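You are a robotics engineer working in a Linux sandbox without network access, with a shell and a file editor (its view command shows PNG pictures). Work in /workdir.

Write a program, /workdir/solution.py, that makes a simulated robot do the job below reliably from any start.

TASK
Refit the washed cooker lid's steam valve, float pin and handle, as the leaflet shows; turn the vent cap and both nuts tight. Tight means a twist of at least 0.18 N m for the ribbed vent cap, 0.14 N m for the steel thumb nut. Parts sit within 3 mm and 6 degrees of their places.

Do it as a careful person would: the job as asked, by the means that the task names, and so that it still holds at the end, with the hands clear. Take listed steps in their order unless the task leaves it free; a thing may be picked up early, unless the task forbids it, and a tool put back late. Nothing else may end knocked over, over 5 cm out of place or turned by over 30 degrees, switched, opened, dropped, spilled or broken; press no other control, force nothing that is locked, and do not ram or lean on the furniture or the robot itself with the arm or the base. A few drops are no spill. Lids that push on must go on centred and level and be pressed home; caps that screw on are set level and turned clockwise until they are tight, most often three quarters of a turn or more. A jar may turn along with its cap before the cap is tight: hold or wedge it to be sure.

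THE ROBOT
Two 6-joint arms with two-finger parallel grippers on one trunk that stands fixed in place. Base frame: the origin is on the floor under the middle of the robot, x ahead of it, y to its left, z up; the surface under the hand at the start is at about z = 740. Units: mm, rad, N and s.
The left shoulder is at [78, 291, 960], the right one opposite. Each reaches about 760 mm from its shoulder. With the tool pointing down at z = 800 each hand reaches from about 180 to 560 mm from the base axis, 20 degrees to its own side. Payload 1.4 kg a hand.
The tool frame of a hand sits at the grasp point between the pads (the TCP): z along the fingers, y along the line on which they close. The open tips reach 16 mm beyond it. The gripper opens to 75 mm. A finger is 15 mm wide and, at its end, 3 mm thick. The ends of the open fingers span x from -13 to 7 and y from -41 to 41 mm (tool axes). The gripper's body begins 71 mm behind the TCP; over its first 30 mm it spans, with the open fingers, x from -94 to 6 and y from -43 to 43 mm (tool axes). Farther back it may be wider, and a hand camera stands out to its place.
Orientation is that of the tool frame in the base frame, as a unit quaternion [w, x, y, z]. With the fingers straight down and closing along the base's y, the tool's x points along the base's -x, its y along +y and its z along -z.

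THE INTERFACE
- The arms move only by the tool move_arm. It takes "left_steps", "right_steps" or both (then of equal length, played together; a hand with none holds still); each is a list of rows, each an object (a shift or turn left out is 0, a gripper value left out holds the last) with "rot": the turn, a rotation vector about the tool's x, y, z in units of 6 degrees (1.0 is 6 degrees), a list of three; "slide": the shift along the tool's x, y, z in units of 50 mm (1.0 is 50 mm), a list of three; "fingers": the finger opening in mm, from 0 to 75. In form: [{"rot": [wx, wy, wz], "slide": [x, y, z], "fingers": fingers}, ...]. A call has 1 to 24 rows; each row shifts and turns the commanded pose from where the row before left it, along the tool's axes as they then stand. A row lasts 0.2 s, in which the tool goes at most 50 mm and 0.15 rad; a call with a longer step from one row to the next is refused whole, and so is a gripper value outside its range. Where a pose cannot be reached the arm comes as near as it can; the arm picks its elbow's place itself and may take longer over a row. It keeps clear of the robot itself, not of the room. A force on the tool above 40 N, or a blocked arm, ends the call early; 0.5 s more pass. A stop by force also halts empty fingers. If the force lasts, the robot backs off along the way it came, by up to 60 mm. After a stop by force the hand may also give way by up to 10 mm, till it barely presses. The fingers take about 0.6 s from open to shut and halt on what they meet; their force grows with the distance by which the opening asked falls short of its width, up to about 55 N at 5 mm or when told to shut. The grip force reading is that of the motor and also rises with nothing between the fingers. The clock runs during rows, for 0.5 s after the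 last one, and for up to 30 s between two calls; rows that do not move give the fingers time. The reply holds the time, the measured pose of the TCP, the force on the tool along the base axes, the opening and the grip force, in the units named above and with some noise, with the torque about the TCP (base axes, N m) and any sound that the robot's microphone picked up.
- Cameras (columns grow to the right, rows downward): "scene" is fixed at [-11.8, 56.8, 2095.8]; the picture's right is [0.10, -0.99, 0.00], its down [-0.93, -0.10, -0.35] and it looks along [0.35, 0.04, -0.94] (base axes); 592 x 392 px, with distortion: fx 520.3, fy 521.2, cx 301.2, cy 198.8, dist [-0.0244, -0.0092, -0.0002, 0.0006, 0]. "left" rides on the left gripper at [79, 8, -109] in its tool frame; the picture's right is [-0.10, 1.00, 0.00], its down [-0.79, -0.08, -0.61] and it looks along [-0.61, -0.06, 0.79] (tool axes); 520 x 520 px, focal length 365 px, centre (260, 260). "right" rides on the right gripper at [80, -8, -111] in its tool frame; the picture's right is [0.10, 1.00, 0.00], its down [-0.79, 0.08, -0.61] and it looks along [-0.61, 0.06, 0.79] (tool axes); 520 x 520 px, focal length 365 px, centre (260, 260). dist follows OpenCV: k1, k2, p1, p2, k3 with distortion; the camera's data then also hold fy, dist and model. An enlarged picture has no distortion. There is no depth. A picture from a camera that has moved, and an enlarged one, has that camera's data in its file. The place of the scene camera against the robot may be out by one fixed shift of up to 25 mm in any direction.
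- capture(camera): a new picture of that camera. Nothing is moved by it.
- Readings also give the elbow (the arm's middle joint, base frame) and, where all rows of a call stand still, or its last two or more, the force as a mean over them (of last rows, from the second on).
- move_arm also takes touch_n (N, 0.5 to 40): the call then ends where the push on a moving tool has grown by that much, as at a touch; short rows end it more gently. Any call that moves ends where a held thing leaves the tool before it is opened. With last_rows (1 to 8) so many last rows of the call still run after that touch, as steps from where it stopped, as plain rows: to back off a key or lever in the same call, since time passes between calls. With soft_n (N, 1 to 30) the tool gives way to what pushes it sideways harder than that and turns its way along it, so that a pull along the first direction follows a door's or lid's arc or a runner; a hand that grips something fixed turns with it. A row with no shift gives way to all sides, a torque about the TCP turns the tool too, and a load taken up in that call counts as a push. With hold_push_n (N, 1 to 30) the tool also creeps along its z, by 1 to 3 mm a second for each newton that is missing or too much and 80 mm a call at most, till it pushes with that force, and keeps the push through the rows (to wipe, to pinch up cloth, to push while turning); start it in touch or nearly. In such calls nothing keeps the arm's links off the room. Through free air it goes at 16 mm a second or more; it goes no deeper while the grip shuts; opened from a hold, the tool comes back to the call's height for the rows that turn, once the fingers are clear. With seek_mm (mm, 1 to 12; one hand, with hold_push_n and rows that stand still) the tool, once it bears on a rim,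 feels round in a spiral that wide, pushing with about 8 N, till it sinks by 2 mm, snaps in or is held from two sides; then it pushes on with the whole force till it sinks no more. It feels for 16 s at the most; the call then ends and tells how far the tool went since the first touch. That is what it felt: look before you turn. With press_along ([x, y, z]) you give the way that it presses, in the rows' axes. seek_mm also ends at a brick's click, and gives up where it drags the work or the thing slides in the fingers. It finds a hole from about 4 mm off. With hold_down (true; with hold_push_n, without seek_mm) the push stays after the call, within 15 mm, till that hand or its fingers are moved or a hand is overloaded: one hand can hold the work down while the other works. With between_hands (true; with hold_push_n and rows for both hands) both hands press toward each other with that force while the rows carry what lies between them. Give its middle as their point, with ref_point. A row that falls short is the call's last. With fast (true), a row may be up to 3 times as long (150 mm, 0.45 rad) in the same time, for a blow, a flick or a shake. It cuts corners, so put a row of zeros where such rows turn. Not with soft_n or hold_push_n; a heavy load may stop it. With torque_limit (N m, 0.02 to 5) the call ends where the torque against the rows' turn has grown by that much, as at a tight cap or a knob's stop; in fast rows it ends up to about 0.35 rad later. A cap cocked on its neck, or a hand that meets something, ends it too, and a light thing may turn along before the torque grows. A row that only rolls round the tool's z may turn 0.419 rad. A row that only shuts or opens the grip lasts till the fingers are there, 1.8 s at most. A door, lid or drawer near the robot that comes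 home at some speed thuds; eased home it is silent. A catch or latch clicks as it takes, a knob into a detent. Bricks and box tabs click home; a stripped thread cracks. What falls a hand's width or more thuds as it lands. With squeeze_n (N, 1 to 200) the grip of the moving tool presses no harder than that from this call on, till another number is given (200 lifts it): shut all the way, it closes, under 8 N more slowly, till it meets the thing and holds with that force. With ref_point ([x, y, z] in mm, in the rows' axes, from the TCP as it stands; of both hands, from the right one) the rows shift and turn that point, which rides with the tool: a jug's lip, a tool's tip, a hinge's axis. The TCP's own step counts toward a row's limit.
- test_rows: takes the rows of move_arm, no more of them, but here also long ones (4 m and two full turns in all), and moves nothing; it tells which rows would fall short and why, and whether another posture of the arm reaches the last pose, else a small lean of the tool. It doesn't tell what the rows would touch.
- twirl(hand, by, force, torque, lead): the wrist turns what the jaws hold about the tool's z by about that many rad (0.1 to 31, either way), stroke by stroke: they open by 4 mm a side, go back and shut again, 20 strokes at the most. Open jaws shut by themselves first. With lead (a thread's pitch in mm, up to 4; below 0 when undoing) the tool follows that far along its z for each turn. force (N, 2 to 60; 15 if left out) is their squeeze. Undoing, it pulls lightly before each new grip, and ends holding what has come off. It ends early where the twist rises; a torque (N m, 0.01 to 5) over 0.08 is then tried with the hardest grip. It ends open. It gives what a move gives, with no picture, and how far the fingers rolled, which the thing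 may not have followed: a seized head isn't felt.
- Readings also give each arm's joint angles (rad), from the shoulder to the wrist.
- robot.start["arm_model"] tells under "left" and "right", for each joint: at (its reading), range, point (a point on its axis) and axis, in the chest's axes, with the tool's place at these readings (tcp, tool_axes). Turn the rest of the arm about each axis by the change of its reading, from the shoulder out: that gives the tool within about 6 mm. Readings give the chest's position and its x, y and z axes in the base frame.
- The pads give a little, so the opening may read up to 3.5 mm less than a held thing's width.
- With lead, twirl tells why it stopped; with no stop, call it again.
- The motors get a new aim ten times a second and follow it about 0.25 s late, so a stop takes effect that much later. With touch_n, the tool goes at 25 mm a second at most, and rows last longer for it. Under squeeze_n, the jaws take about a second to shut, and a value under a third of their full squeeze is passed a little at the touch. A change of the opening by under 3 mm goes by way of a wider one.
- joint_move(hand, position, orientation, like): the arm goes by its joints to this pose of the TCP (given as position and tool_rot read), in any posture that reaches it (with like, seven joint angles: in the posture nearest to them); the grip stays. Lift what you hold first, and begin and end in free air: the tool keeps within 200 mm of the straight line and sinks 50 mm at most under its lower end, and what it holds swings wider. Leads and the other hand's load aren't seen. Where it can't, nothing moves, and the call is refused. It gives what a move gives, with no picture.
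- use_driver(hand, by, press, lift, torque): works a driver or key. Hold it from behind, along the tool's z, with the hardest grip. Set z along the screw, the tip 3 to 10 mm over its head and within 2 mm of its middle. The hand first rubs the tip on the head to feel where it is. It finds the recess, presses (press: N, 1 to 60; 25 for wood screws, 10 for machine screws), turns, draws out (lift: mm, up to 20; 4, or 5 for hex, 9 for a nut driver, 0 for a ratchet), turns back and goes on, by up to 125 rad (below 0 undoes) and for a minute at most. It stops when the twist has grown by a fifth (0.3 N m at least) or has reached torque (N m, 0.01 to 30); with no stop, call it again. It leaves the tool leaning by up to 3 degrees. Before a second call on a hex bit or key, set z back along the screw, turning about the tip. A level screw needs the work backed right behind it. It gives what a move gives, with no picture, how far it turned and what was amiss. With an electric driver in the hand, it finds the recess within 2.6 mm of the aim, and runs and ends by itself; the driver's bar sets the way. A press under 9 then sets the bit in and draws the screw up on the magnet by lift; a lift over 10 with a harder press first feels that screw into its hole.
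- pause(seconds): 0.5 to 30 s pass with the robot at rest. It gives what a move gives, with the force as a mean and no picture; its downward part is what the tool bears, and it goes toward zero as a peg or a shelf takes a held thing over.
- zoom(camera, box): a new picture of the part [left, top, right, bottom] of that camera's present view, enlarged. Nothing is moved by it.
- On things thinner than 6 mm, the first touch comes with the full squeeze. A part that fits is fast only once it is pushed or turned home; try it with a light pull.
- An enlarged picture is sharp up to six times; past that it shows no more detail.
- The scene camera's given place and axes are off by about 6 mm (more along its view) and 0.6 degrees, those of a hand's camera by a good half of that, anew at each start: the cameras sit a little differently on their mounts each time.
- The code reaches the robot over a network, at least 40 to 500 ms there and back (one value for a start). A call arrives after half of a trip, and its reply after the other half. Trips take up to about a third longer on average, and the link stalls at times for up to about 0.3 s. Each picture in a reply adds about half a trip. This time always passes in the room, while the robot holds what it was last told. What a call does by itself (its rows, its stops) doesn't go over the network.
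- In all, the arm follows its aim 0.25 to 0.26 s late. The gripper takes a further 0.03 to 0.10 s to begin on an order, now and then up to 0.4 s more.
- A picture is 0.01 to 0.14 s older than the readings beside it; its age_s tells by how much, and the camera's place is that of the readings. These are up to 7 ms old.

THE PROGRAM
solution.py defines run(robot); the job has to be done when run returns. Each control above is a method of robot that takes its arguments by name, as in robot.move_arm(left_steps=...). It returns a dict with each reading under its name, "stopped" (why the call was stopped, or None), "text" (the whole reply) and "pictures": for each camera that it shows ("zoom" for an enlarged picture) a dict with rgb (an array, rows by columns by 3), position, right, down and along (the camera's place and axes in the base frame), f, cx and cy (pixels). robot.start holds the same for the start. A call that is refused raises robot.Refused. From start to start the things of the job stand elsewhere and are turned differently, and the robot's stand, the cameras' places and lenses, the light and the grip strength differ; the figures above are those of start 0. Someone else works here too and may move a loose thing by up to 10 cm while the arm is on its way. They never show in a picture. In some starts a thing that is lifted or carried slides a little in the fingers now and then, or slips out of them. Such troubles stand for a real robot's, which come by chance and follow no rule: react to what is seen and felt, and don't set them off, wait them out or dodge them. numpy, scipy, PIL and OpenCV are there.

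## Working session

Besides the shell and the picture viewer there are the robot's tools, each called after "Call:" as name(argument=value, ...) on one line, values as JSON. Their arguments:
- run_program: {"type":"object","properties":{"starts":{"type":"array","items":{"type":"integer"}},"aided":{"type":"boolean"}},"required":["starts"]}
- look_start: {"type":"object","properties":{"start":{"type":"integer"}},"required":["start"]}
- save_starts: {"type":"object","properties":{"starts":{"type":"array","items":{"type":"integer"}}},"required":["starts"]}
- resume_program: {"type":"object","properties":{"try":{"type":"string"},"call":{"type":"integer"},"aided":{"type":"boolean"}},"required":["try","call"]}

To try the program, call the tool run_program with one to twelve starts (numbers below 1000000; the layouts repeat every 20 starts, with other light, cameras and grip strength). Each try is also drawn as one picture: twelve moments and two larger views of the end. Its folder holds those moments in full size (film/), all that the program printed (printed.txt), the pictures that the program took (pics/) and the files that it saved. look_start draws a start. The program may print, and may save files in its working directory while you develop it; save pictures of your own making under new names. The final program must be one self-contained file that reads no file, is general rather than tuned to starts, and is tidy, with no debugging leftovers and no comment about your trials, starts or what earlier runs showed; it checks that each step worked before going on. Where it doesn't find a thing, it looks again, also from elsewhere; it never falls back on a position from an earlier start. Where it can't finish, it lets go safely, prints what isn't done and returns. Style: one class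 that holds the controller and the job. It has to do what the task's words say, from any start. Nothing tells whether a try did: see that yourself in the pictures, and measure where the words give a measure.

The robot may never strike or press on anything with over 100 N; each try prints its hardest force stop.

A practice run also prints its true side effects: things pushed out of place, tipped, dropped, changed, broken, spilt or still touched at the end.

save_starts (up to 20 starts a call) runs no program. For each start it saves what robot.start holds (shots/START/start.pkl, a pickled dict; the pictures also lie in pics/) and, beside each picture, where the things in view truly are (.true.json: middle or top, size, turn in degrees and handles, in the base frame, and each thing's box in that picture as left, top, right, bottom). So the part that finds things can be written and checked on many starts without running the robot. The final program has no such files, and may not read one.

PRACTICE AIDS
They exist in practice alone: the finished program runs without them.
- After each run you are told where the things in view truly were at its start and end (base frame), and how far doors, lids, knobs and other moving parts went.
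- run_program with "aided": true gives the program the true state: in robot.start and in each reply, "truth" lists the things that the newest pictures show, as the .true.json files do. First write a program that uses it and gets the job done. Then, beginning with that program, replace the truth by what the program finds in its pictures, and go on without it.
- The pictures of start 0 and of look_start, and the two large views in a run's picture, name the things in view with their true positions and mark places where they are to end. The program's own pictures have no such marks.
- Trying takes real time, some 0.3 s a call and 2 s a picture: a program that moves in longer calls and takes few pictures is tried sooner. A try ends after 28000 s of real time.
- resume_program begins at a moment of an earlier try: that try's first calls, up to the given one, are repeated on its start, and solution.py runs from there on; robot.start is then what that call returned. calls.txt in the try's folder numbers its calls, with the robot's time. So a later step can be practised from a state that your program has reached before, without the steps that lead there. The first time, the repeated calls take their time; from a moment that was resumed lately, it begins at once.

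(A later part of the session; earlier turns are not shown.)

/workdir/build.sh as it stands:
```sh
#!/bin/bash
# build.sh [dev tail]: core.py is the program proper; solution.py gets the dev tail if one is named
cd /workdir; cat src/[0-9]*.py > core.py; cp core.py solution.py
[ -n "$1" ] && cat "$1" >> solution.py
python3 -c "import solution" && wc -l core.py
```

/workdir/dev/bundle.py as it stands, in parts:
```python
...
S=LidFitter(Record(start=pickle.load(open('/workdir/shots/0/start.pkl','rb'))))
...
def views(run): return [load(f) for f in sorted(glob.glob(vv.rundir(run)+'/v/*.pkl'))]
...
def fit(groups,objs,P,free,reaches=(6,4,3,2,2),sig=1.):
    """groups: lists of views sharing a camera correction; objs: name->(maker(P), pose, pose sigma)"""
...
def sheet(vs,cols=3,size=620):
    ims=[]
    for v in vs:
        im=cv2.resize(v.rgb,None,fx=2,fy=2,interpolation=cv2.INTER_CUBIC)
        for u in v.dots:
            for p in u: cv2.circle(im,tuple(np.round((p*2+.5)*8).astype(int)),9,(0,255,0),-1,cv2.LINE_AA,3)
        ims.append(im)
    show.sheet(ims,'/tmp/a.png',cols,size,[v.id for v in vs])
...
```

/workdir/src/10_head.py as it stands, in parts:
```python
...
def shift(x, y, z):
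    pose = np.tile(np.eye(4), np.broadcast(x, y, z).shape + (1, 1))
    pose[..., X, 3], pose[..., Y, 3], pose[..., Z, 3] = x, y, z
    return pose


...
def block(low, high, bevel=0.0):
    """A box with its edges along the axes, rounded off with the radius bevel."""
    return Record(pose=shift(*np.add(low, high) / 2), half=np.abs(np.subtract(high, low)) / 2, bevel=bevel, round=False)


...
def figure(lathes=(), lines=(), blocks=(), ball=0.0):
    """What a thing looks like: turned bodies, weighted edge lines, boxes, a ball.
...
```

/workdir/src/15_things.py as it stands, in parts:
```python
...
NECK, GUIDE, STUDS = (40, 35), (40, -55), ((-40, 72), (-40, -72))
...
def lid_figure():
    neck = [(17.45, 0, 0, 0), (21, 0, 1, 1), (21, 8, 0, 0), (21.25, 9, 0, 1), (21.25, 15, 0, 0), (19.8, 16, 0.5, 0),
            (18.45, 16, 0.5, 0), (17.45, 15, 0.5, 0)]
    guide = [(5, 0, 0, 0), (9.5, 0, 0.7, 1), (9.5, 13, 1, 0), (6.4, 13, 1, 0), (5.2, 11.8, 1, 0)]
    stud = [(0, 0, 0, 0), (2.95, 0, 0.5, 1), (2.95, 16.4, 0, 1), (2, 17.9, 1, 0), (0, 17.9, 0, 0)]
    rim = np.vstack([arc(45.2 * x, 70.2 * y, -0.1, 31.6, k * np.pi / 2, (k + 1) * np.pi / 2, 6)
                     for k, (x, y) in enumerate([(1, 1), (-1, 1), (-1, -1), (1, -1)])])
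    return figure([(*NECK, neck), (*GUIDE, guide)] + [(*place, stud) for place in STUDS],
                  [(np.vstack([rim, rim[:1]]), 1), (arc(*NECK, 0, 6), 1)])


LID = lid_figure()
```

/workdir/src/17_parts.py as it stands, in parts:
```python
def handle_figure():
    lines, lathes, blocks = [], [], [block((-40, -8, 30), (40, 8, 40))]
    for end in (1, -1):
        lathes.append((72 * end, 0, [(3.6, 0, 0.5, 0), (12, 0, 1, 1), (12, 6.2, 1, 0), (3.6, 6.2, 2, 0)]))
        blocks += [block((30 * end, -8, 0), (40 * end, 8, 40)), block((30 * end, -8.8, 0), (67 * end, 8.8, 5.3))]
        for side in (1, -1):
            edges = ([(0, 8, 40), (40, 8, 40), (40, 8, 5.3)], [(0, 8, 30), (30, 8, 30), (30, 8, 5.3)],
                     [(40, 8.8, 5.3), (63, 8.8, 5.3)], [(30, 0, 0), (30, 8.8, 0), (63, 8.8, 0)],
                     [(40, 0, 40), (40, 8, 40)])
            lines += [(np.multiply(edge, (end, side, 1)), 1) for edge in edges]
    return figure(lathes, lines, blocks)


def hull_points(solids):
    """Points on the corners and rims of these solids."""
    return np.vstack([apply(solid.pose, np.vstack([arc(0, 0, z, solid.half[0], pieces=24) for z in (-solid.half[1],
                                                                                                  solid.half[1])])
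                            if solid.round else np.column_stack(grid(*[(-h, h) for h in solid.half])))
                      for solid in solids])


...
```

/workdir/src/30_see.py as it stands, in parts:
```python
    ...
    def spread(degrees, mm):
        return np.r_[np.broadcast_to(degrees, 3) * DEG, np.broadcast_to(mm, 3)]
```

View /tmp/a.png

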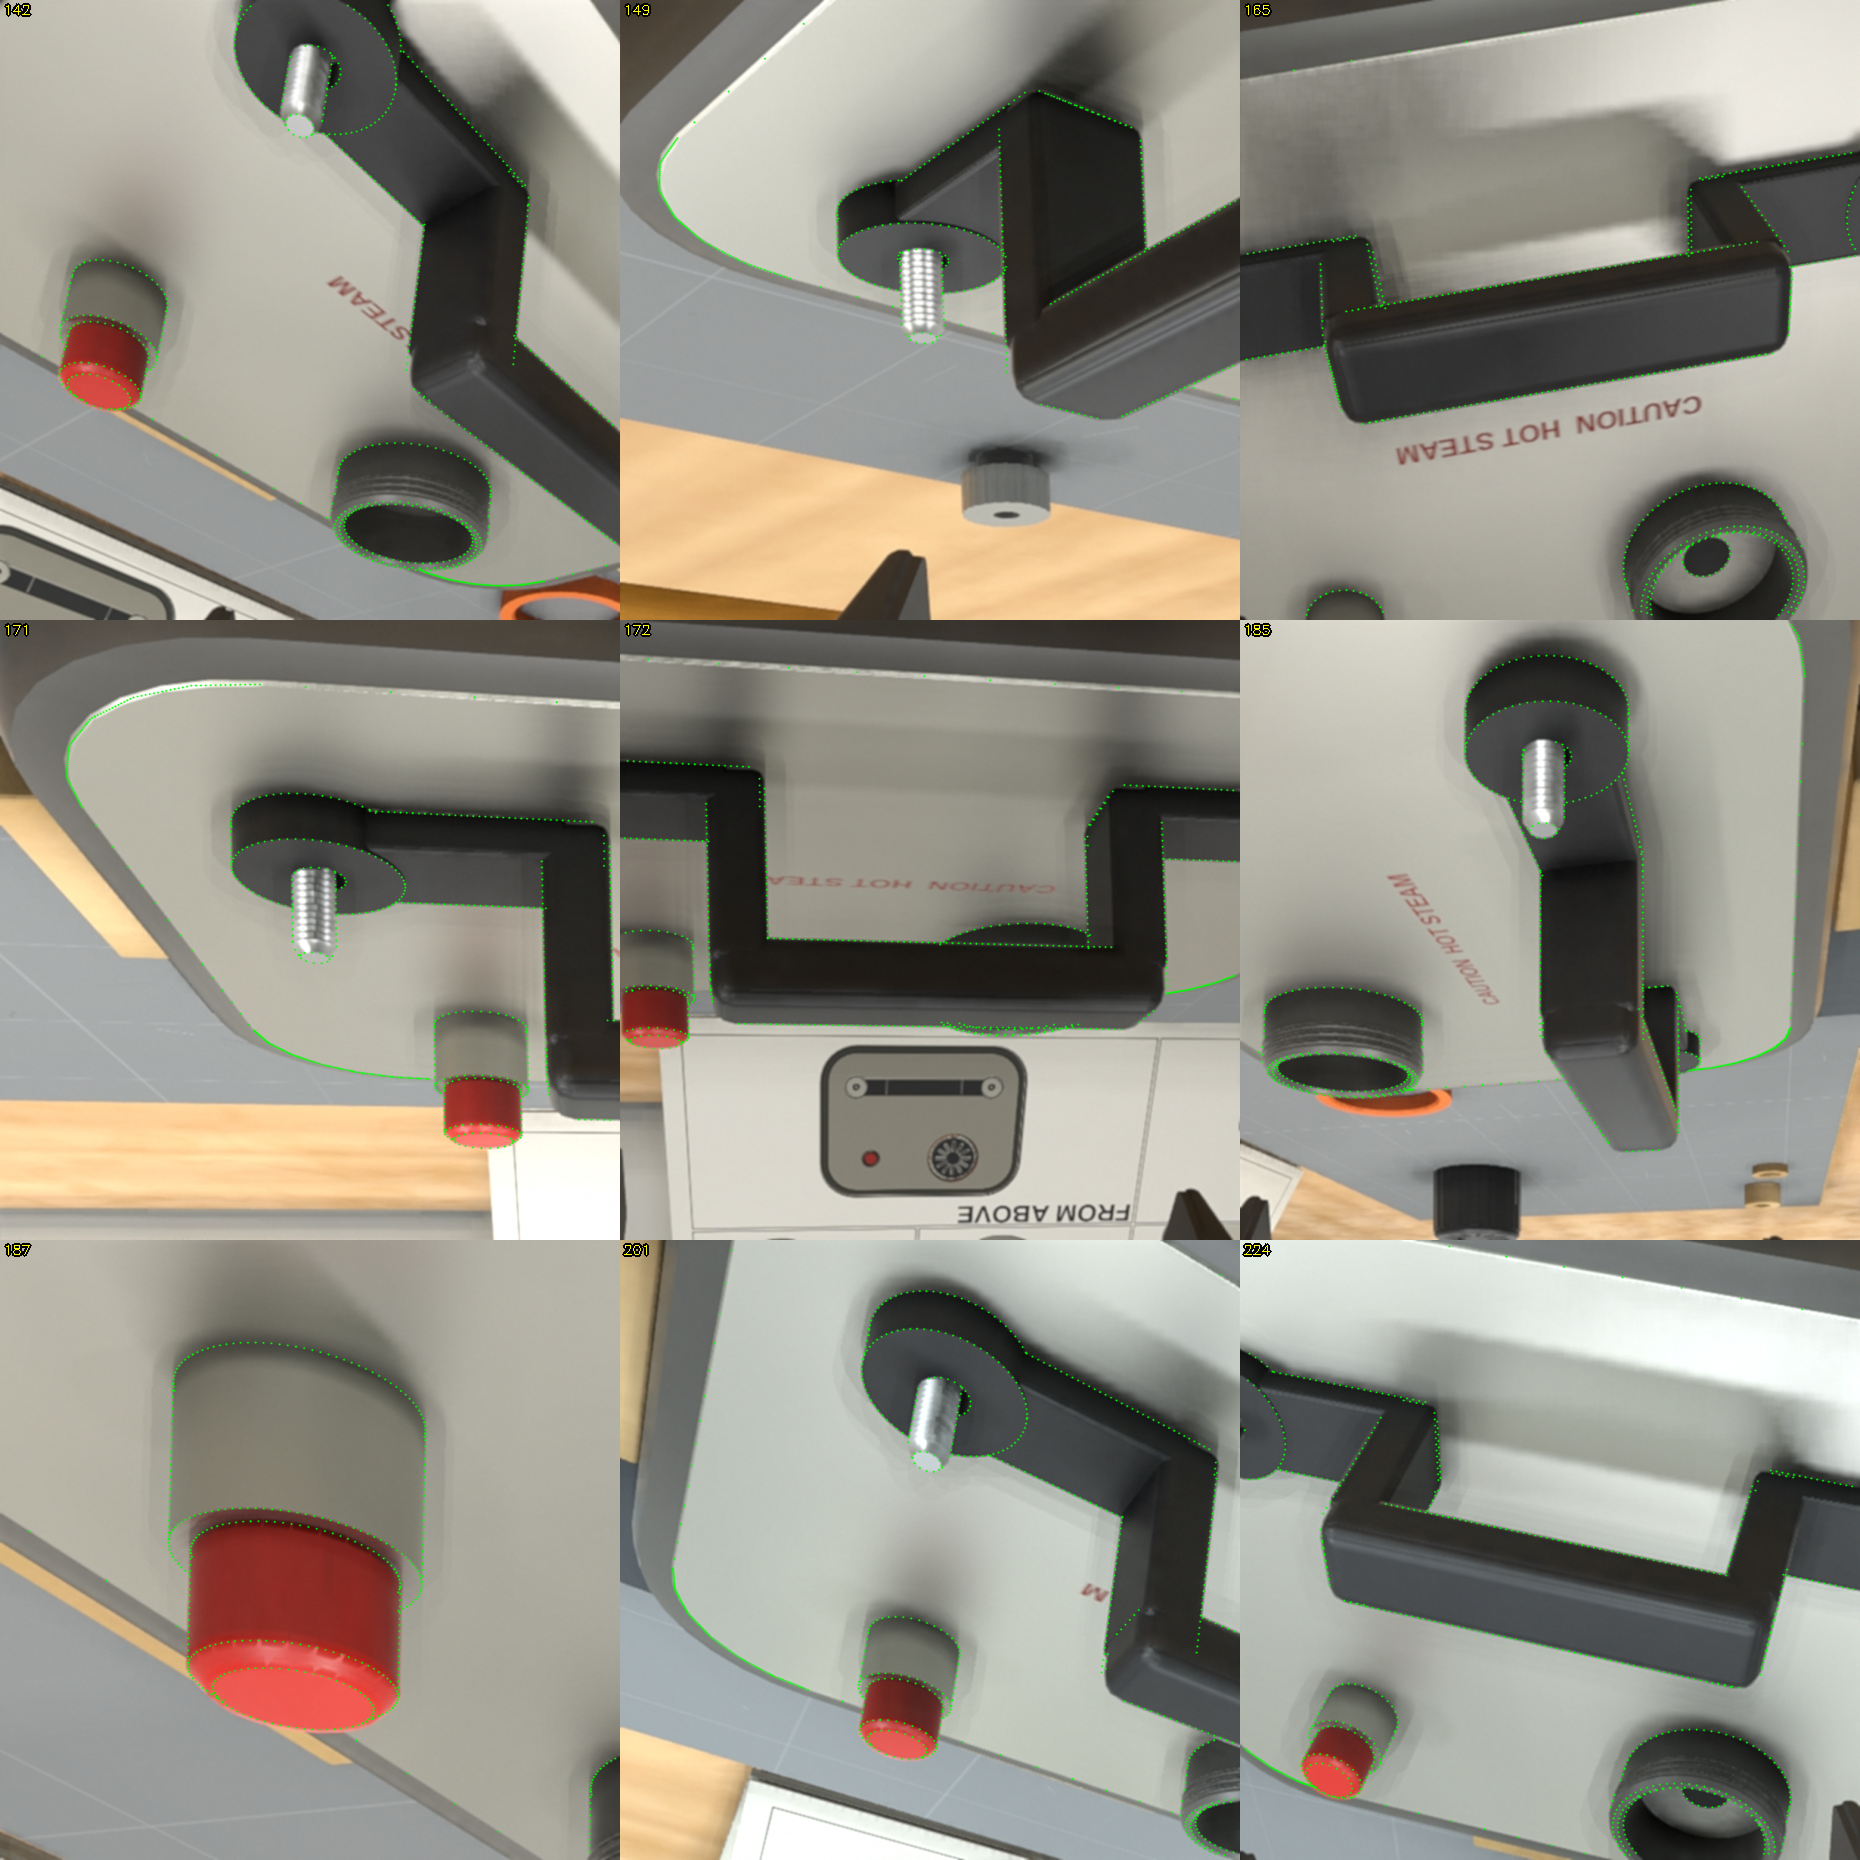

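```bash
cd /workdir; python3 - <<'EOF'
s=open('src/15_things.py').read()
a=s.index("    neck = [");b=s.index("    rim = np")
s=s[:a]+'''    neck = [(17.4, 0, 0, 0), (20.85, 0, 1, 1), (20.85, 8, 0, 0), (21.15, 9, 0, 1), (21.15, 15, 0, 0), (19.75, 16, 0.5, 0),
            (18.4, 16, 0.5, 0), (17.4, 15, 0.5, 0)]
    guide = [(5, 0, 0, 0), (9.46, 0, 0.7, 1), (9.46, 13, 1, 0), (6.4, 13, 1, 0), (5.2, 11.8, 1, 0)]
    stud = [(0, 0, 0, 0), (2.98, 0, 0.5, 1), (2.98, 16.5, 0, 1), (2, 18, 1, 0), (0, 18, 0, 0)]
'''+s[b:]
s=s.replace("45.2 * x, 70.2 * y","45.1 * x, 70.1 * y")
open('src/15_things.py','w').write(s)
s=open('src/17_parts.py').read()
a=s.index("def handle_figure");b=s.index("def hull_points")
s=s[:a]+'''def handle_figure():
    eye = [(3.95, 0, 0.5, 0), (11.92, 0, 1, 1), (11.92, 6.35, 1, 0), (3.95, 6.35, 2, 0)]
    blocks = [block((-39.8, -8.75, 28.1), (39.8, 8.75, 39.8), 3.9)]
    for end in (1, -1):
        blocks += [block((30.1 * end, -8.95, 0), (39.9 * end, 8.95, 36), 2.4),
                   block((31 * end, -8.95, 0), (66 * end, 8.95, 5.9), 1.2)]
    return figure([(x, 0, eye) for x in (72, -72)], blocks=blocks)


'''+s[b:]
open('src/17_parts.py','w').write(s)
EOF
./build.sh
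cat > /tmp/b2.py <<'EOF'
import sys;sys.path.insert(0,'/workdir/dev')
from bundle import *
def ring(p): return figure([(0,0,[(p['r_i'],1,0,0),(22.8,0,0,0),(p['r_R'],0,1,1),(p['r_R'],p['r_h'],1,0),(p['r_c'],p['r_h'],.7,0),(p['r_i'],p['r_hc'],.7,0),(p['r_i'],1,.5,0)])])
def body(p): return figure([(0,0,[(0,0,0,0),(p['b_r0'],0,.7,.5),(p['b_R'],p['b_c'],.5,1),(p['b_R'],p['b_h'],1,0),(p['b_i'],p['b_h'],1,0),(p['b_i'],3,0,0),(p['b_t'],3,0,.5),(p['b_t'],p['b_th'],1,0),(p['b_tc'],p['b_th'],.5,0),(p['b_ti'],p['b_tz'],.7,0),(p['b_ti'],3,0,0),(0,3,0,0)])])
def cap(p): return figure([(0,0,[(0,0,0,0),(p['c_R'],0,1,0),(p['c_F'],.5,0,1),(p['c_F'],34,0,0),(p['c_r1'],p['c_h1'],.7,1),(p['c_rt'],p['c_h'],1,0),(0,p['c_h'],0,0)])])
def nut(p): return figure([(0,0,[(3.2,0,.5,0),(p['n_b'],0,1,1),(p['n_b'],p['n_h0'],0,0),(p['n_R'],p['n_h0'],1,0),(p['n_F'],p['n_h0']+.3,0,1),(p['n_F'],p['n_h']-.3,0,0),(p['n_R'],p['n_h'],1,0),(p['n_i'],p['n_h'],2,0)])])
RING=dict(r_i=21.8,r_R=27.5,r_h=8,r_c=22.8,r_hc=7);BODY=dict(b_r0=15.8,b_R=17,b_c=1.5,b_h=28,b_i=14.85,b_t=8.6,b_th=25,b_tc=6.5,b_ti=4.2,b_tz=23)
CAP=dict(c_R=25.6,c_F=25.9,c_r1=25.2,c_h1=37.6,c_rt=23.7,c_h=39);NUT=dict(n_b=6.84,n_h0=5.5,n_R=10.75,n_F=10.9,n_h=15.2,n_i=3.25)
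def lidgroups(V):
    G=[];key=None
    for v in V:
        if key is None or np.abs(v.tool-key).max()>1e-6: G.append([]);key=v.tool
        G[-1].append(v)
    out=[]
    for g in G:
        f=[f for v in g for f in v.fits if f['name']=='lid']
        if f and f[-1]['score']>.6:
            for v in g: v.pose=inv(f[-1]['pose'])@v.pose
            out.append(g)
    return out
fix=S.spread(.001,.001);L=(lambda p:LID,np.eye(4),fix)
if __name__=='__main__':
  for run in ('017_start1','017_start6','012_start7'):
    V=views(run);G=lidgroups([v for v in V if v.step=='valve ball'])
    P={**RING,**BODY};fit(G,dict(lid=L,ring=(ring,shift(*NECK,0),S.spread(.01,(.3,.3,.01))),body=(body,shift(*NECK,0),S.spread(.01,(.2,.2,.01)))),P,['r_R','r_h','b_R','b_h','b_i','b_t','b_th','b_tc','b_ti','b_tz'],(6,4,3,2))
  for run in ('017_start1','017_start6'):
    V=views(run);G=lidgroups([v for v in V if v.step=='vent cap'])[-3:]
    P={**RING,**CAP};fit(G,dict(lid=L,ring=(ring,shift(*NECK,0),S.spread(.01,(.3,.3,.01))),cap=(cap,shift(*NECK,12),S.spread(.3,(.1,.1,2)))),P,['r_R','r_h']+list(CAP),(8,6,4,3,2))
  sheet([g[-1] for g in G],3,620)
EOF
time python3 /tmp/b2.py | grep -v -e '^reach [3-8]' -e '^sd' -e '^lid'
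```

```text
986 core.py
reach 2 score 0.734
{'r_i': 21.8, 'r_R': 27.48, 'r_h': 7.86, 'r_c': 22.8, 'r_hc': 7.0, 'b_r0': 15.8, 'b_R': 16.78, 'b_c': 1.5, 'b_h': 28.08, 'b_i': 14.73, 'b_t': 8.52, 'b_th': 24.51, 'b_tc': 6.39, 'b_ti': 4.28, 'b_tz': 22.78}
ring [-0.   -0.   -0.    0.5  -0.57 -0.  ]
body [-0.   -0.   -0.    0.4   0.45 -0.  ]
reach 2 score 0.527
{'r_i': 21.8, 'r_R': 27.44, 'r_h': 7.55, 'r_c': 22.8, 'r_hc': 7.0, 'b_r0': 15.8, 'b_R': 17.07, 'b_c': 1.5, 'b_h': 27.65, 'b_i': 14.77, 'b_t': 8.55, 'b_th': 25.73, 'b_tc': 6.28, 'b_ti': 4.44, 'b_tz': 23.91}
ring [-0.   -0.    0.   -0.41 -0.03 -0.  ]
body [ 0.   -0.   -0.   -0.27 -0.52  0.  ]
reach 2 score 0.678
{'r_i': 21.8, 'r_R': 27.47, 'r_h': 7.97, 'r_c': 22.8, 'r_hc': 7.0, 'b_r0': 15.8, 'b_R': 16.85, 'b_c': 1.5, 'b_h': 27.68, 'b_i': 14.82, 'b_t': 8.53, 'b_th': 25.66, 'b_tc': 6.3, 'b_ti': 4.43, 'b_tz': 23.86}
ring [-0.    0.   -0.    0.36 -1.47  0.  ]
body [-0.   -0.   -0.   -0.36 -0.11  0.  ]
reach 2 score 0.849
{'r_i': 21.8, 'r_R': 27.45, 'r_h': 7.89, 'r_c': 22.8, 'r_hc': 7.0, 'c_R': 25.77, 'c_F': 25.91, 'c_r1': 24.77, 'c_h1': 38.66, 'c_rt': 23.72, 'c_h': 39.0}
ring [ 0.   -0.   -0.    0.12 -0.5   0.  ]
cap [ 0.07 -0.07  0.   -0.03  0.01 -0.11]
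reach 2 score 0.842
{'r_i': 21.8, 'r_R': 27.37, 'r_h': 7.89, 'r_c': 22.8, 'r_hc': 7.0, 'c_R': 25.55, 'c_F': 25.84, 'c_r1': 25.64, 'c_h1': 38.18, 'c_rt': 23.73, 'c_h': 39.23}
ring [ 0.   -0.   -0.   -0.16 -0.65  0.  ]
cap [ 0.24  0.04 -0.01  0.05  0.03 -0.44]
real	0m14.894s
user	0m15.435s
sys	0m0.439s
```

```bash
cd /workdir; cat > /tmp/b3.py <<'EOF'
import sys;sys.path.insert(0,'/workdir/dev');sys.path.insert(0,'/tmp')
from b2 import *
show_=[]
for name,mk,P,free,runs in (('float pin',pin,{**PIN,'p_R':7.84,'p_h0':12.29,'p_h1':21.78,'p_rt':6,'p_h':23.15,'p_r':4.4},['p_r0','p_r','p_c','p_h0','p_h1','p_rt','p_h'],('017_start21','017_start26')),
    ('left nut',nut,dict(NUT),['n_b','n_h0','n_F','n_h','n_i'],('017_start21','017_start26')),
    ('valve body',body,{**BODY,'b_R':16.9},[k for k in BODY if k!='b_R'],('017_start1','017_start6','012_start7')),
    ('sealing ring',ring,dict(RING),[k for k in RING if k!='r_R'],('017_start1','017_start6','012_start7'))):
    G=[]
    for run in runs:
        for v in views(run):
            f=[f for f in v.fits if f['name']==name]
            if v.step==name and f and v.opening<60 and v.f>600:
                T=max(f,key=lambda f:f['score'])['pose']
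                if norm(T[:3,3])<100: v.pose=inv(T)@inv(v.tool)@v.pose;G.append([v])
    print(name,len(G));fit(G,dict(o=(mk,np.eye(4),fix)),P,free,(8,6,4,3,2));show_+=[G[0][0],G[-1][0]]
sheet(show_,4,480)
EOF
time python3 /tmp/b3.py | grep -v -e '^reach [3-8]' -e '^sd' -e '^o '
```

```text
float pin 10
reach 2 score 0.641
{'p_r0': 2.83, 'p_r': 4.12, 'p_c': 1.0, 'p_h0': 11.84, 'p_R': 7.84, 'p_b': 0.1, 'p_h1': 20.77, 'p_rt': 5.89, 'p_h': 21.7}
left nut 21
reach 2 score 0.517
{'n_b': 7.04, 'n_h0': 5.09, 'n_R': 10.75, 'n_F': 10.9, 'n_h': 15.04, 'n_i': 3.25}
valve body 13
reach 2 score 0.804
{'b_r0': 16.89, 'b_R': 16.9, 'b_c': 0.01, 'b_h': 26.81, 'b_i': 14.76, 'b_t': 8.58, 'b_th': 24.77, 'b_tc': 8.57, 'b_ti': 5.25, 'b_tz': 22.51}
sealing ring 7
reach 2 score 0.828
{'r_i': 21.82, 'r_R': 27.5, 'r_h': 7.99, 'r_c': 22.84, 'r_hc': 7.01}
real	0m12.837s
user	0m13.186s
sys	0m0.415s
```

View /tmp/a.png

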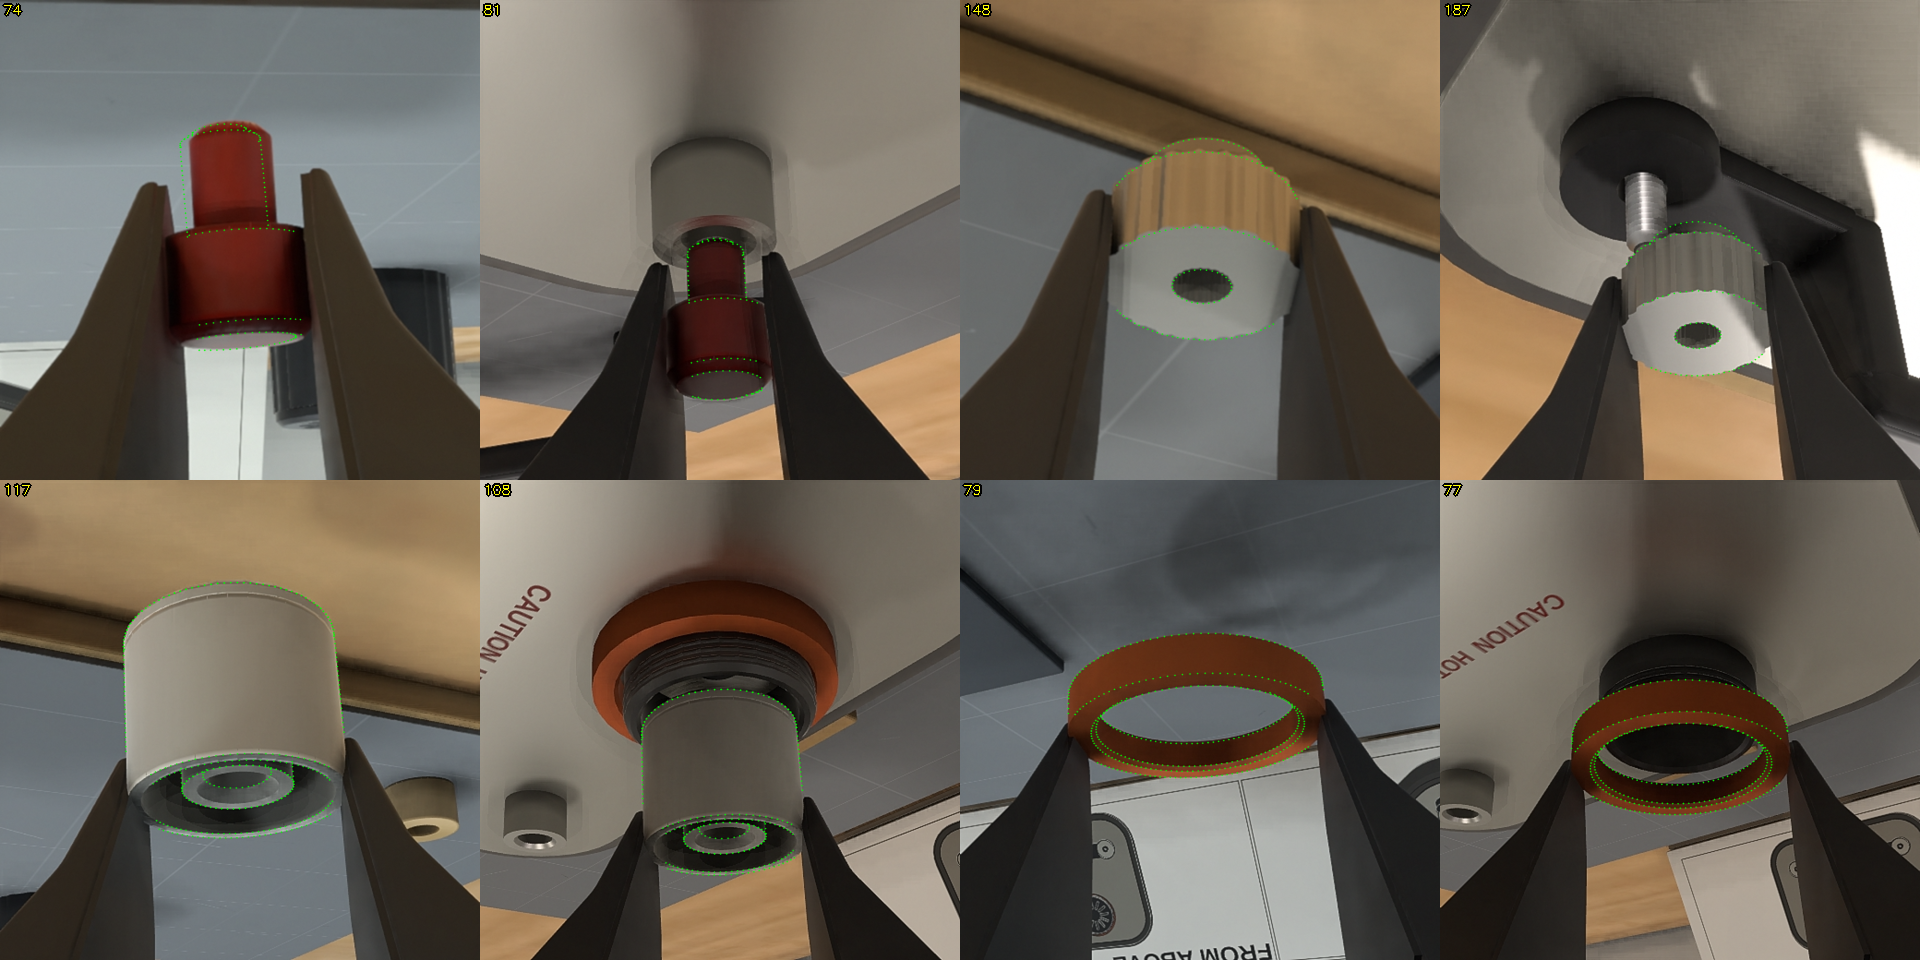

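```bash
cd /workdir; ls; wc -l src/*.py dev/*.py; cat build.sh; cat src/10_head.py src/15_things.py src/17_parts.py
```

```text
build.sh
core.py
dev
kin0.py
mont.py
pics
runs
shots
solution.py
src
start0
  102 src/10_head.py
   41 src/15_things.py
   83 src/17_parts.py
  189 src/20_arm.py
  221 src/30_see.py
  141 src/40_room.py
   89 src/50_plan.py
  117 src/60_hand.py
    3 src/90_tail.py
   65 dev/base.py
   71 dev/bundle.py
   26 dev/calib_shape.py
   57 dev/devmix.py
   11 dev/lidpar.py
   21 dev/mos.py
   28 dev/partpar.py
   19 dev/pl.py
   15 dev/show.py
   21 dev/t_a.py
   38 dev/t_b.py
   38 dev/t_c.py
   19 dev/t_cal.py
   14 dev/t_cal2.py
   27 dev/t_f.py
   22 dev/t_g.py
   21 dev/t_h.py
   15 dev/truthinit.py
  138 dev/vis.py
   29 dev/vv.py
 1681 total
#!/bin/bash
# build.sh [dev tail]: core.py is the program proper; solution.py gets the dev tail if one is named
cd /workdir; cat src/[0-9]*.py > core.py; cp core.py solution.py
[ -n "$1" ] && cat "$1" >> solution.py
python3 -c "import solution" && wc -l core.py
"""Refits the steam valve, the float pin and the handle of a cooker lid.

Each arm calibrates itself on the lid with its hand camera. Parts are found and measured by fitting
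their outlines to pictures, steered onto their places by sight, and checked after they are let go.
Poses are 4 x 4 matrices in the base frame; units are mm, rad, N and s.
"""
from types import SimpleNamespace as Record

import cv2
import numpy as np
from numpy.linalg import inv, norm
from scipy.optimize import least_squares
from scipy.spatial.transform import Rotation

X, Y, Z = 0, 1, 2
DEG = np.pi / 180
BOX_EDGES = np.array([np.roll((0, a, b), axis) for axis in (X, Y, Z) for a in (1, -1) for b in (1, -1)])


def unit(v):
    return v / np.maximum(norm(v, axis=-1, keepdims=True), 1e-9)


def spin(axis, angle):
    """The turn about X, Y or Z; an array of angles gives an array of turns."""
    i, j = (axis + 1) % 3, (axis + 2) % 3
    pose = np.tile(np.eye(4), np.shape(angle) + (1, 1))
    pose[..., i, i] = pose[..., j, j] = np.cos(angle)
    pose[..., j, i], pose[..., i, j] = np.sin(angle), -np.sin(angle)
    return pose


def shift(x, y, z):
    pose = np.tile(np.eye(4), np.broadcast(x, y, z).shape + (1, 1))
    pose[..., X, 3], pose[..., Y, 3], pose[..., Z, 3] = x, y, z
    return pose


def frame(axes, origin):
    pose = shift(*origin)
    pose[:3, :3] = axes
    return pose


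def apply(pose, points):
    """Carries rows of points by a pose, or by each of an array of poses."""
    return np.atleast_2d(points) @ np.swapaxes(pose[..., :3, :3], -1, -2) + pose[..., None, :3, 3]


def nudge(pose, step):
    """Turns a pose about its origin by the rotation vector step[:3] and shifts it by step[3:]."""
    return frame(cv2.Rodrigues(np.array(step[:3], float))[0] @ pose[:3, :3], pose[:3, 3] + step[3:])


def offset(pose, goal):
    """The step that nudges pose onto goal."""
    turn = Rotation.from_matrix(goal[..., :3, :3] @ np.swapaxes(pose[..., :3, :3], -1, -2)).as_rotvec()
    return np.concatenate([turn, goal[..., :3, 3] - pose[..., :3, 3]], axis=-1)


def lean(pose):
    """The angle between a pose's z axis and the vertical."""
    return np.arccos(np.clip(pose[..., Z, Z], -1, 1))


def grid(*axes):
    return [a.ravel() for a in np.meshgrid(*axes, indexing='ij')]


def arc(x, y, z, radius, start=0.0, end=2 * np.pi, pieces=48):
    a = np.linspace(start, end, pieces + 1)
    return np.column_stack([x + radius * np.cos(a), y + radius * np.sin(a), np.full(len(a), z)])


def block(low, high, bevel=0.0):
    """A box with its edges along the axes, rounded off with the radius bevel."""
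    return Record(pose=shift(*np.add(low, high) / 2), half=np.abs(np.subtract(high, low)) / 2, bevel=bevel, round=False)


def drum(x, y, radius, bottom, top):
    """An upright cylinder."""
    return Record(pose=shift(x, y, (bottom + top) / 2), half=np.array([radius, (top - bottom) / 2]), round=True)


def figure(lathes=(), lines=(), blocks=(), ball=0.0):
    """What a thing looks like: turned bodies, weighted edge lines, boxes, a ball.

    A lathe is (x, y, profile), with rows (radius, z, weight of that rim, weight of the flank above).
    """
    lines, turned = [(np.array(line, float), weight) for line, weight in lines], []
    for x, y, profile in lathes:
        profile = np.array(profile, float)
        floor = profile[:, 1].min() - 0.5
        section = np.zeros((int(np.ptp(profile[:, 1]) * 10) + 11, int(profile[:, 0].max() * 10) + 16), np.uint8)
        corners = np.column_stack([np.where(profile[:, 0] > 0, profile[:, 0] + 1, 0), profile[:, 1] - floor])
        cv2.fillPoly(section, [np.round(corners * 10).astype(np.int32)], 1)
        section = cv2.erode(section, np.ones((5, 5), np.uint8))[:, 10:] > 0
        turned.append(Record(origin=np.array([x, y, 0.0]), profile=profile, floor=floor, section=section))
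        lines += [(arc(x, y, z, radius), weight) for radius, z, weight, _ in profile if weight]
    return Record(lathes=turned, lines=lines, blocks=blocks, ball=ball)


# The robot.
SIDE = {'left': 1, 'right': -1}
UPPER_ARM, FOREARM, WRIST_LINK, WRIST_TO_TCP = 264.0, (245.0, 0, 60.0), 74.0, (44.0, 0, 166.33)
JOINT_LOW = np.array([-2.583, -1.536, 0.3, -1.536, 0.035, -2.059])
JOINT_HIGH = np.array([3.019, 2.059, 3.054, 1.536, 3.107, 2.059])
PARKED = np.array([-0.5, -0.1, 1.9, 1.2, 1.57, 0.0])
OPEN = 75.0
PLAY = 0.0045
# Cross-sections of a finger: z, x of its front and its back edge, thickness.
FINGER = np.array([(-62, 11, -84, 25), (-35, 10, -51, 14), (-10, 8.6, -26.5, 6), (10.4, 7.6, -10.3, 3.5),
                   (16.2, 6.5, -3.7, 3)])
# Spread of an arm's errors: six joint offsets, then turn and shift of its hand and of its base.
ARM_SPREAD = np.array([0.015, 0.01, 0.01, 0.06, 0.06, 0.06] + [0.005] * 3 + [1.5] * 3 + [0.01] * 3 + [20.0] * 3)

# The lid, measured from the middle of its plate's top, and the levels under it.
PLATE_Z, BOARD_Z, TABLE_Z = 777.5, 752.0, 740.0
NECK, GUIDE, STUDS = (40, 35), (40, -55), ((-40, 72), (-40, -72))
BOARD, HOLDERS = ((-105, -250), (195, 510)), ((-66, 428, 14), (-69, 373, 7))


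def finger_figure(opening):
    edges = [([(7.44, 1.38, 15), (8.77, 6.34, -15.7), (10.6, 21.4, -55)], 1), ([(6, 0.2, 16.4), (6, 1.3, 16.4)], 3),
             ([(-3.7, 0, 15), (-10.3, 0, 10.4), (-26.5, 0.42, -10), (-51.2, 2.4, -35)], 1)]
    return figure(lines=[(np.add(line, (0, opening / 2, 0)) * (1, side, 1), weight)
                         for line, weight in edges for side in (1, -1)])


def lid_figure():
    neck = [(17.4, 0, 0, 0), (20.85, 0, 1, 1), (20.85, 8, 0, 0), (21.15, 9, 0, 1), (21.15, 15, 0, 0), (19.75, 16, 0.5, 0),
            (18.4, 16, 0.5, 0), (17.4, 15, 0.5, 0)]
    guide = [(5, 0, 0, 0), (9.46, 0, 0.7, 1), (9.46, 13, 1, 0), (6.4, 13, 1, 0), (5.2, 11.8, 1, 0)]
    stud = [(0, 0, 0, 0), (2.98, 0, 0.5, 1), (2.98, 16.5, 0, 1), (2, 18, 1, 0), (0, 18, 0, 0)]
    rim = np.vstack([arc(45.1 * x, 70.1 * y, -0.1, 31.6, k * np.pi / 2, (k + 1) * np.pi / 2, 6)
                     for k, (x, y) in enumerate([(1, 1), (-1, 1), (-1, -1), (1, -1)])])
    return figure([(*NECK, neck), (*GUIDE, guide)] + [(*place, stud) for place in STUDS],
                  [(np.vstack([rim, rim[:1]]), 1), (arc(*NECK, 0, 6), 1)])


LID = lid_figure()


def handle_figure():
    eye = [(3.95, 0, 0.5, 0), (11.92, 0, 1, 1), (11.92, 6.35, 1, 0), (3.95, 6.35, 2, 0)]
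    blocks = [block((-39.8, -8.75, 28.1), (39.8, 8.75, 39.8), 3.9)]
    for end in (1, -1):
        blocks += [block((30.1 * end, -8.95, 0), (39.9 * end, 8.95, 36), 2.4),
                   block((31 * end, -8.95, 0), (66 * end, 8.95, 5.9), 1.2)]
    return figure([(x, 0, eye) for x in (72, -72)], blocks=blocks)


def hull_points(solids):
    """Points on the corners and rims of these solids."""
    return np.vstack([apply(solid.pose, np.vstack([arc(0, 0, z, solid.half[0], pieces=24) for z in (-solid.half[1],
                                                                                                  solid.half[1])])
                            if solid.round else np.column_stack(grid(*[(-h, h) for h in solid.half])))
                      for solid in solids])


def gripper_points(opening):
    """Points on the hand's surface in the tool frame, each with the berth that it needs."""
    points = []
    for z in (16.2, 13, 10.4, 6, 1, -4, -10, -18, -26, -35, -48, -62):
        front, back, thick = (np.interp(z, FINGER[:, 0], column) for column in FINGER.T[1:])
        points += [(x, side * (opening / 2 + y), z, (16.2 - z) / 13) for x in np.linspace(front, back, 3)
                   for y in (0, thick) for side in (1, -1)]
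    points += [(x, y, z, 8) for x in (-94, -60, -26, 6) for y in (-45, -15, 15, 45) for z in (-71, -101)]
    points += [(84, 0, -116, 27), (55, 0, -135, 18), (-44, 0, -166, 55), (-44, 0, -230, 55)]
    return np.array(points)


def grasps(centres, headings, tilts):
    """Ways to hold a part: the tool's poses in the part's frame, and the merit of each."""
    pads = np.array([(-2, 0, 0), (-1, 0, 4), (0, 0, 8), (1, 0, 11), (3, 0, 12.5), (-1, 0, 12.5), (4, 0, 14)])
    place, pad, heading, tilt = grid(range(len(centres)), range(len(pads)), headings, tilts)
    centre = np.array(centres, float)[place]
    poses = shift(*centre.T) @ spin(Z, heading) @ spin(Y, np.pi - tilt) @ shift(*-pads[pad].T)
    return poses, -(pads[pad, Z] / 14) ** 2 - np.abs(tilt - 18 * DEG) - np.abs(centre[:, X]) / 50


def turned_part(name, profile, solids, width, grip, seat, mouth, **extras):
    poses, merits = grasps([(0, 0, grip)], [0.0], np.arange(-50, 60, 5) * DEG)
    return Record(**{**dict(name=name, shape=figure([(0, 0, profile)]), solids=solids, seat=shift(*seat), mouth=mouth,
                            grasps=poses, merits=merits, widths=np.full(len(poses), width), round=True,
                            likenesses=spin(Z, np.arange(-180, 180, 15) * DEG), pitch=0.0), **extras})


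def part_list():
    """The parts in the leaflet's order. The mouth is the height over its seat at which a part first can touch."""
    ring = turned_part('sealing ring', [(21.8, 1, 0, 0), (22.8, 0, 0, 0), (27.5, 0, 1, 1), (27.5, 8, 1, 0),
                                        (22.8, 8, 0.7, 0), (21.8, 7, 0.7, 0), (21.8, 1, 0.5, 0)],
                       [drum(0, 0, 27.5, 0, 8)], 55, 5.5, (*NECK, 0), 16)
    body = turned_part('valve body', [(0, 0, 0, 0), (16, 0, 0.5, 0.5), (17, 1.2, 0.5, 1), (17, 28, 1, 0),
                                      (14.85, 28, 1, 0), (14.85, 3, 0, 0), (8.6, 3, 0, 0.5), (8.6, 25, 1, 0),
                                      (6.5, 25, 0.5, 0), (4.2, 23, 0.7, 0), (4.2, 3, 0, 0), (0, 3, 0, 0)],
                       [drum(0, 0, 17, 0, 25)], 34, 23, (*NECK, 0), 16)
    poses, merits = grasps([(0, 0, 0)], [0.0], [18 * DEG])
    headings, tilts = grid(np.arange(-180, 180, 15) * DEG, np.arange(-30, 40, 5) * DEG)
    ball = Record(name='valve ball', shape=figure(ball=8.0), solids=[drum(0, 0, 8, -8, 8)], seat=shift(*NECK, 30),
                  mouth=4, grasps=poses, merits=merits, widths=np.full(len(poses), 16), round=True,
                  likenesses=spin(Z, headings) @ spin(Y, -tilts), pitch=0.0)
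    cap = turned_part('vent cap', [(0, 0, 0, 0), (25.6, 0, 1, 1), (25.6, 35, 0, 0), (25.2, 37.6, 0.7, 1),
                                   (23.7, 39, 1, 0), (0, 39, 0, 0)],
                      [drum(0, 0, 26, 0, 39)], 52, 26, (*NECK, 8), 30, pitch=3.0)
    pin = turned_part('float pin', [(0, 0, 0, 0), (4.05, 0, 0.5, 1), (4.45, 1.4, 0.5, 1), (4.45, 12.2, 0, 0),
                                    (8, 12.2, 1, 1), (8, 21.6, 0.7, 1), (6.6, 23.2, 0.7, 0), (0, 23.2, 0, 0)],
                      [drum(0, 0, 4.5, 0, 12), drum(0, 0, 8, 12, 23)], 16, 18, (*GUIDE, 0.8), 12.2)
    bar = grasps([(x, 0, 35) for x in (-18, 0, 18)], [0.0], np.arange(-45, 60, 5) * DEG)
    post = grasps([(x, 0, z) for x in (-35, 35) for z in (14, 17, 20)], [np.pi / 2], np.arange(-55, -30, 5) * DEG)
    shape = handle_figure()
    handle = Record(name='handle', shape=shape, solids=shape.blocks + [drum(x, 0, 12, 0, 6.2) for x in (-72, 72)],
                    seat=shift(-40, 0, 0) @ spin(Z, np.pi / 2), mouth=18, grasps=np.vstack([bar[0], post[0]]),
                    merits=np.r_[bar[1], post[1]], widths=np.repeat([16, 10], [len(bar[1]), len(post[1])]),
                    round=False, likenesses=spin(Z, np.array([0, np.pi])), pitch=0.0)
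    nuts = [turned_part(f'{which} nut', [(3.2, 0, 0.5, 0), (6.74, 0, 0.7, 1), (6.74, 5.4, 0, 0), (10.6, 5.4, 1, 1),
                                         (10.6, 15, 1, 0), (3.2, 15, 2, 0)],
                        [drum(0, 0, 6.75, 0, 5.4), drum(0, 0, 10.8, 5.4, 15)], 21.5, 10.5, (*place, 6.2), 11.7, pitch=1.0)
            for which, place in zip(('left', 'right'), STUDS)]
    parts = [ring, body, ball, cap, pin, handle, *nuts]
    for part in parts:
        part.points, part.pose, part.done = hull_points(part.solids), None, False
        part.berth = 5
    return parts
```

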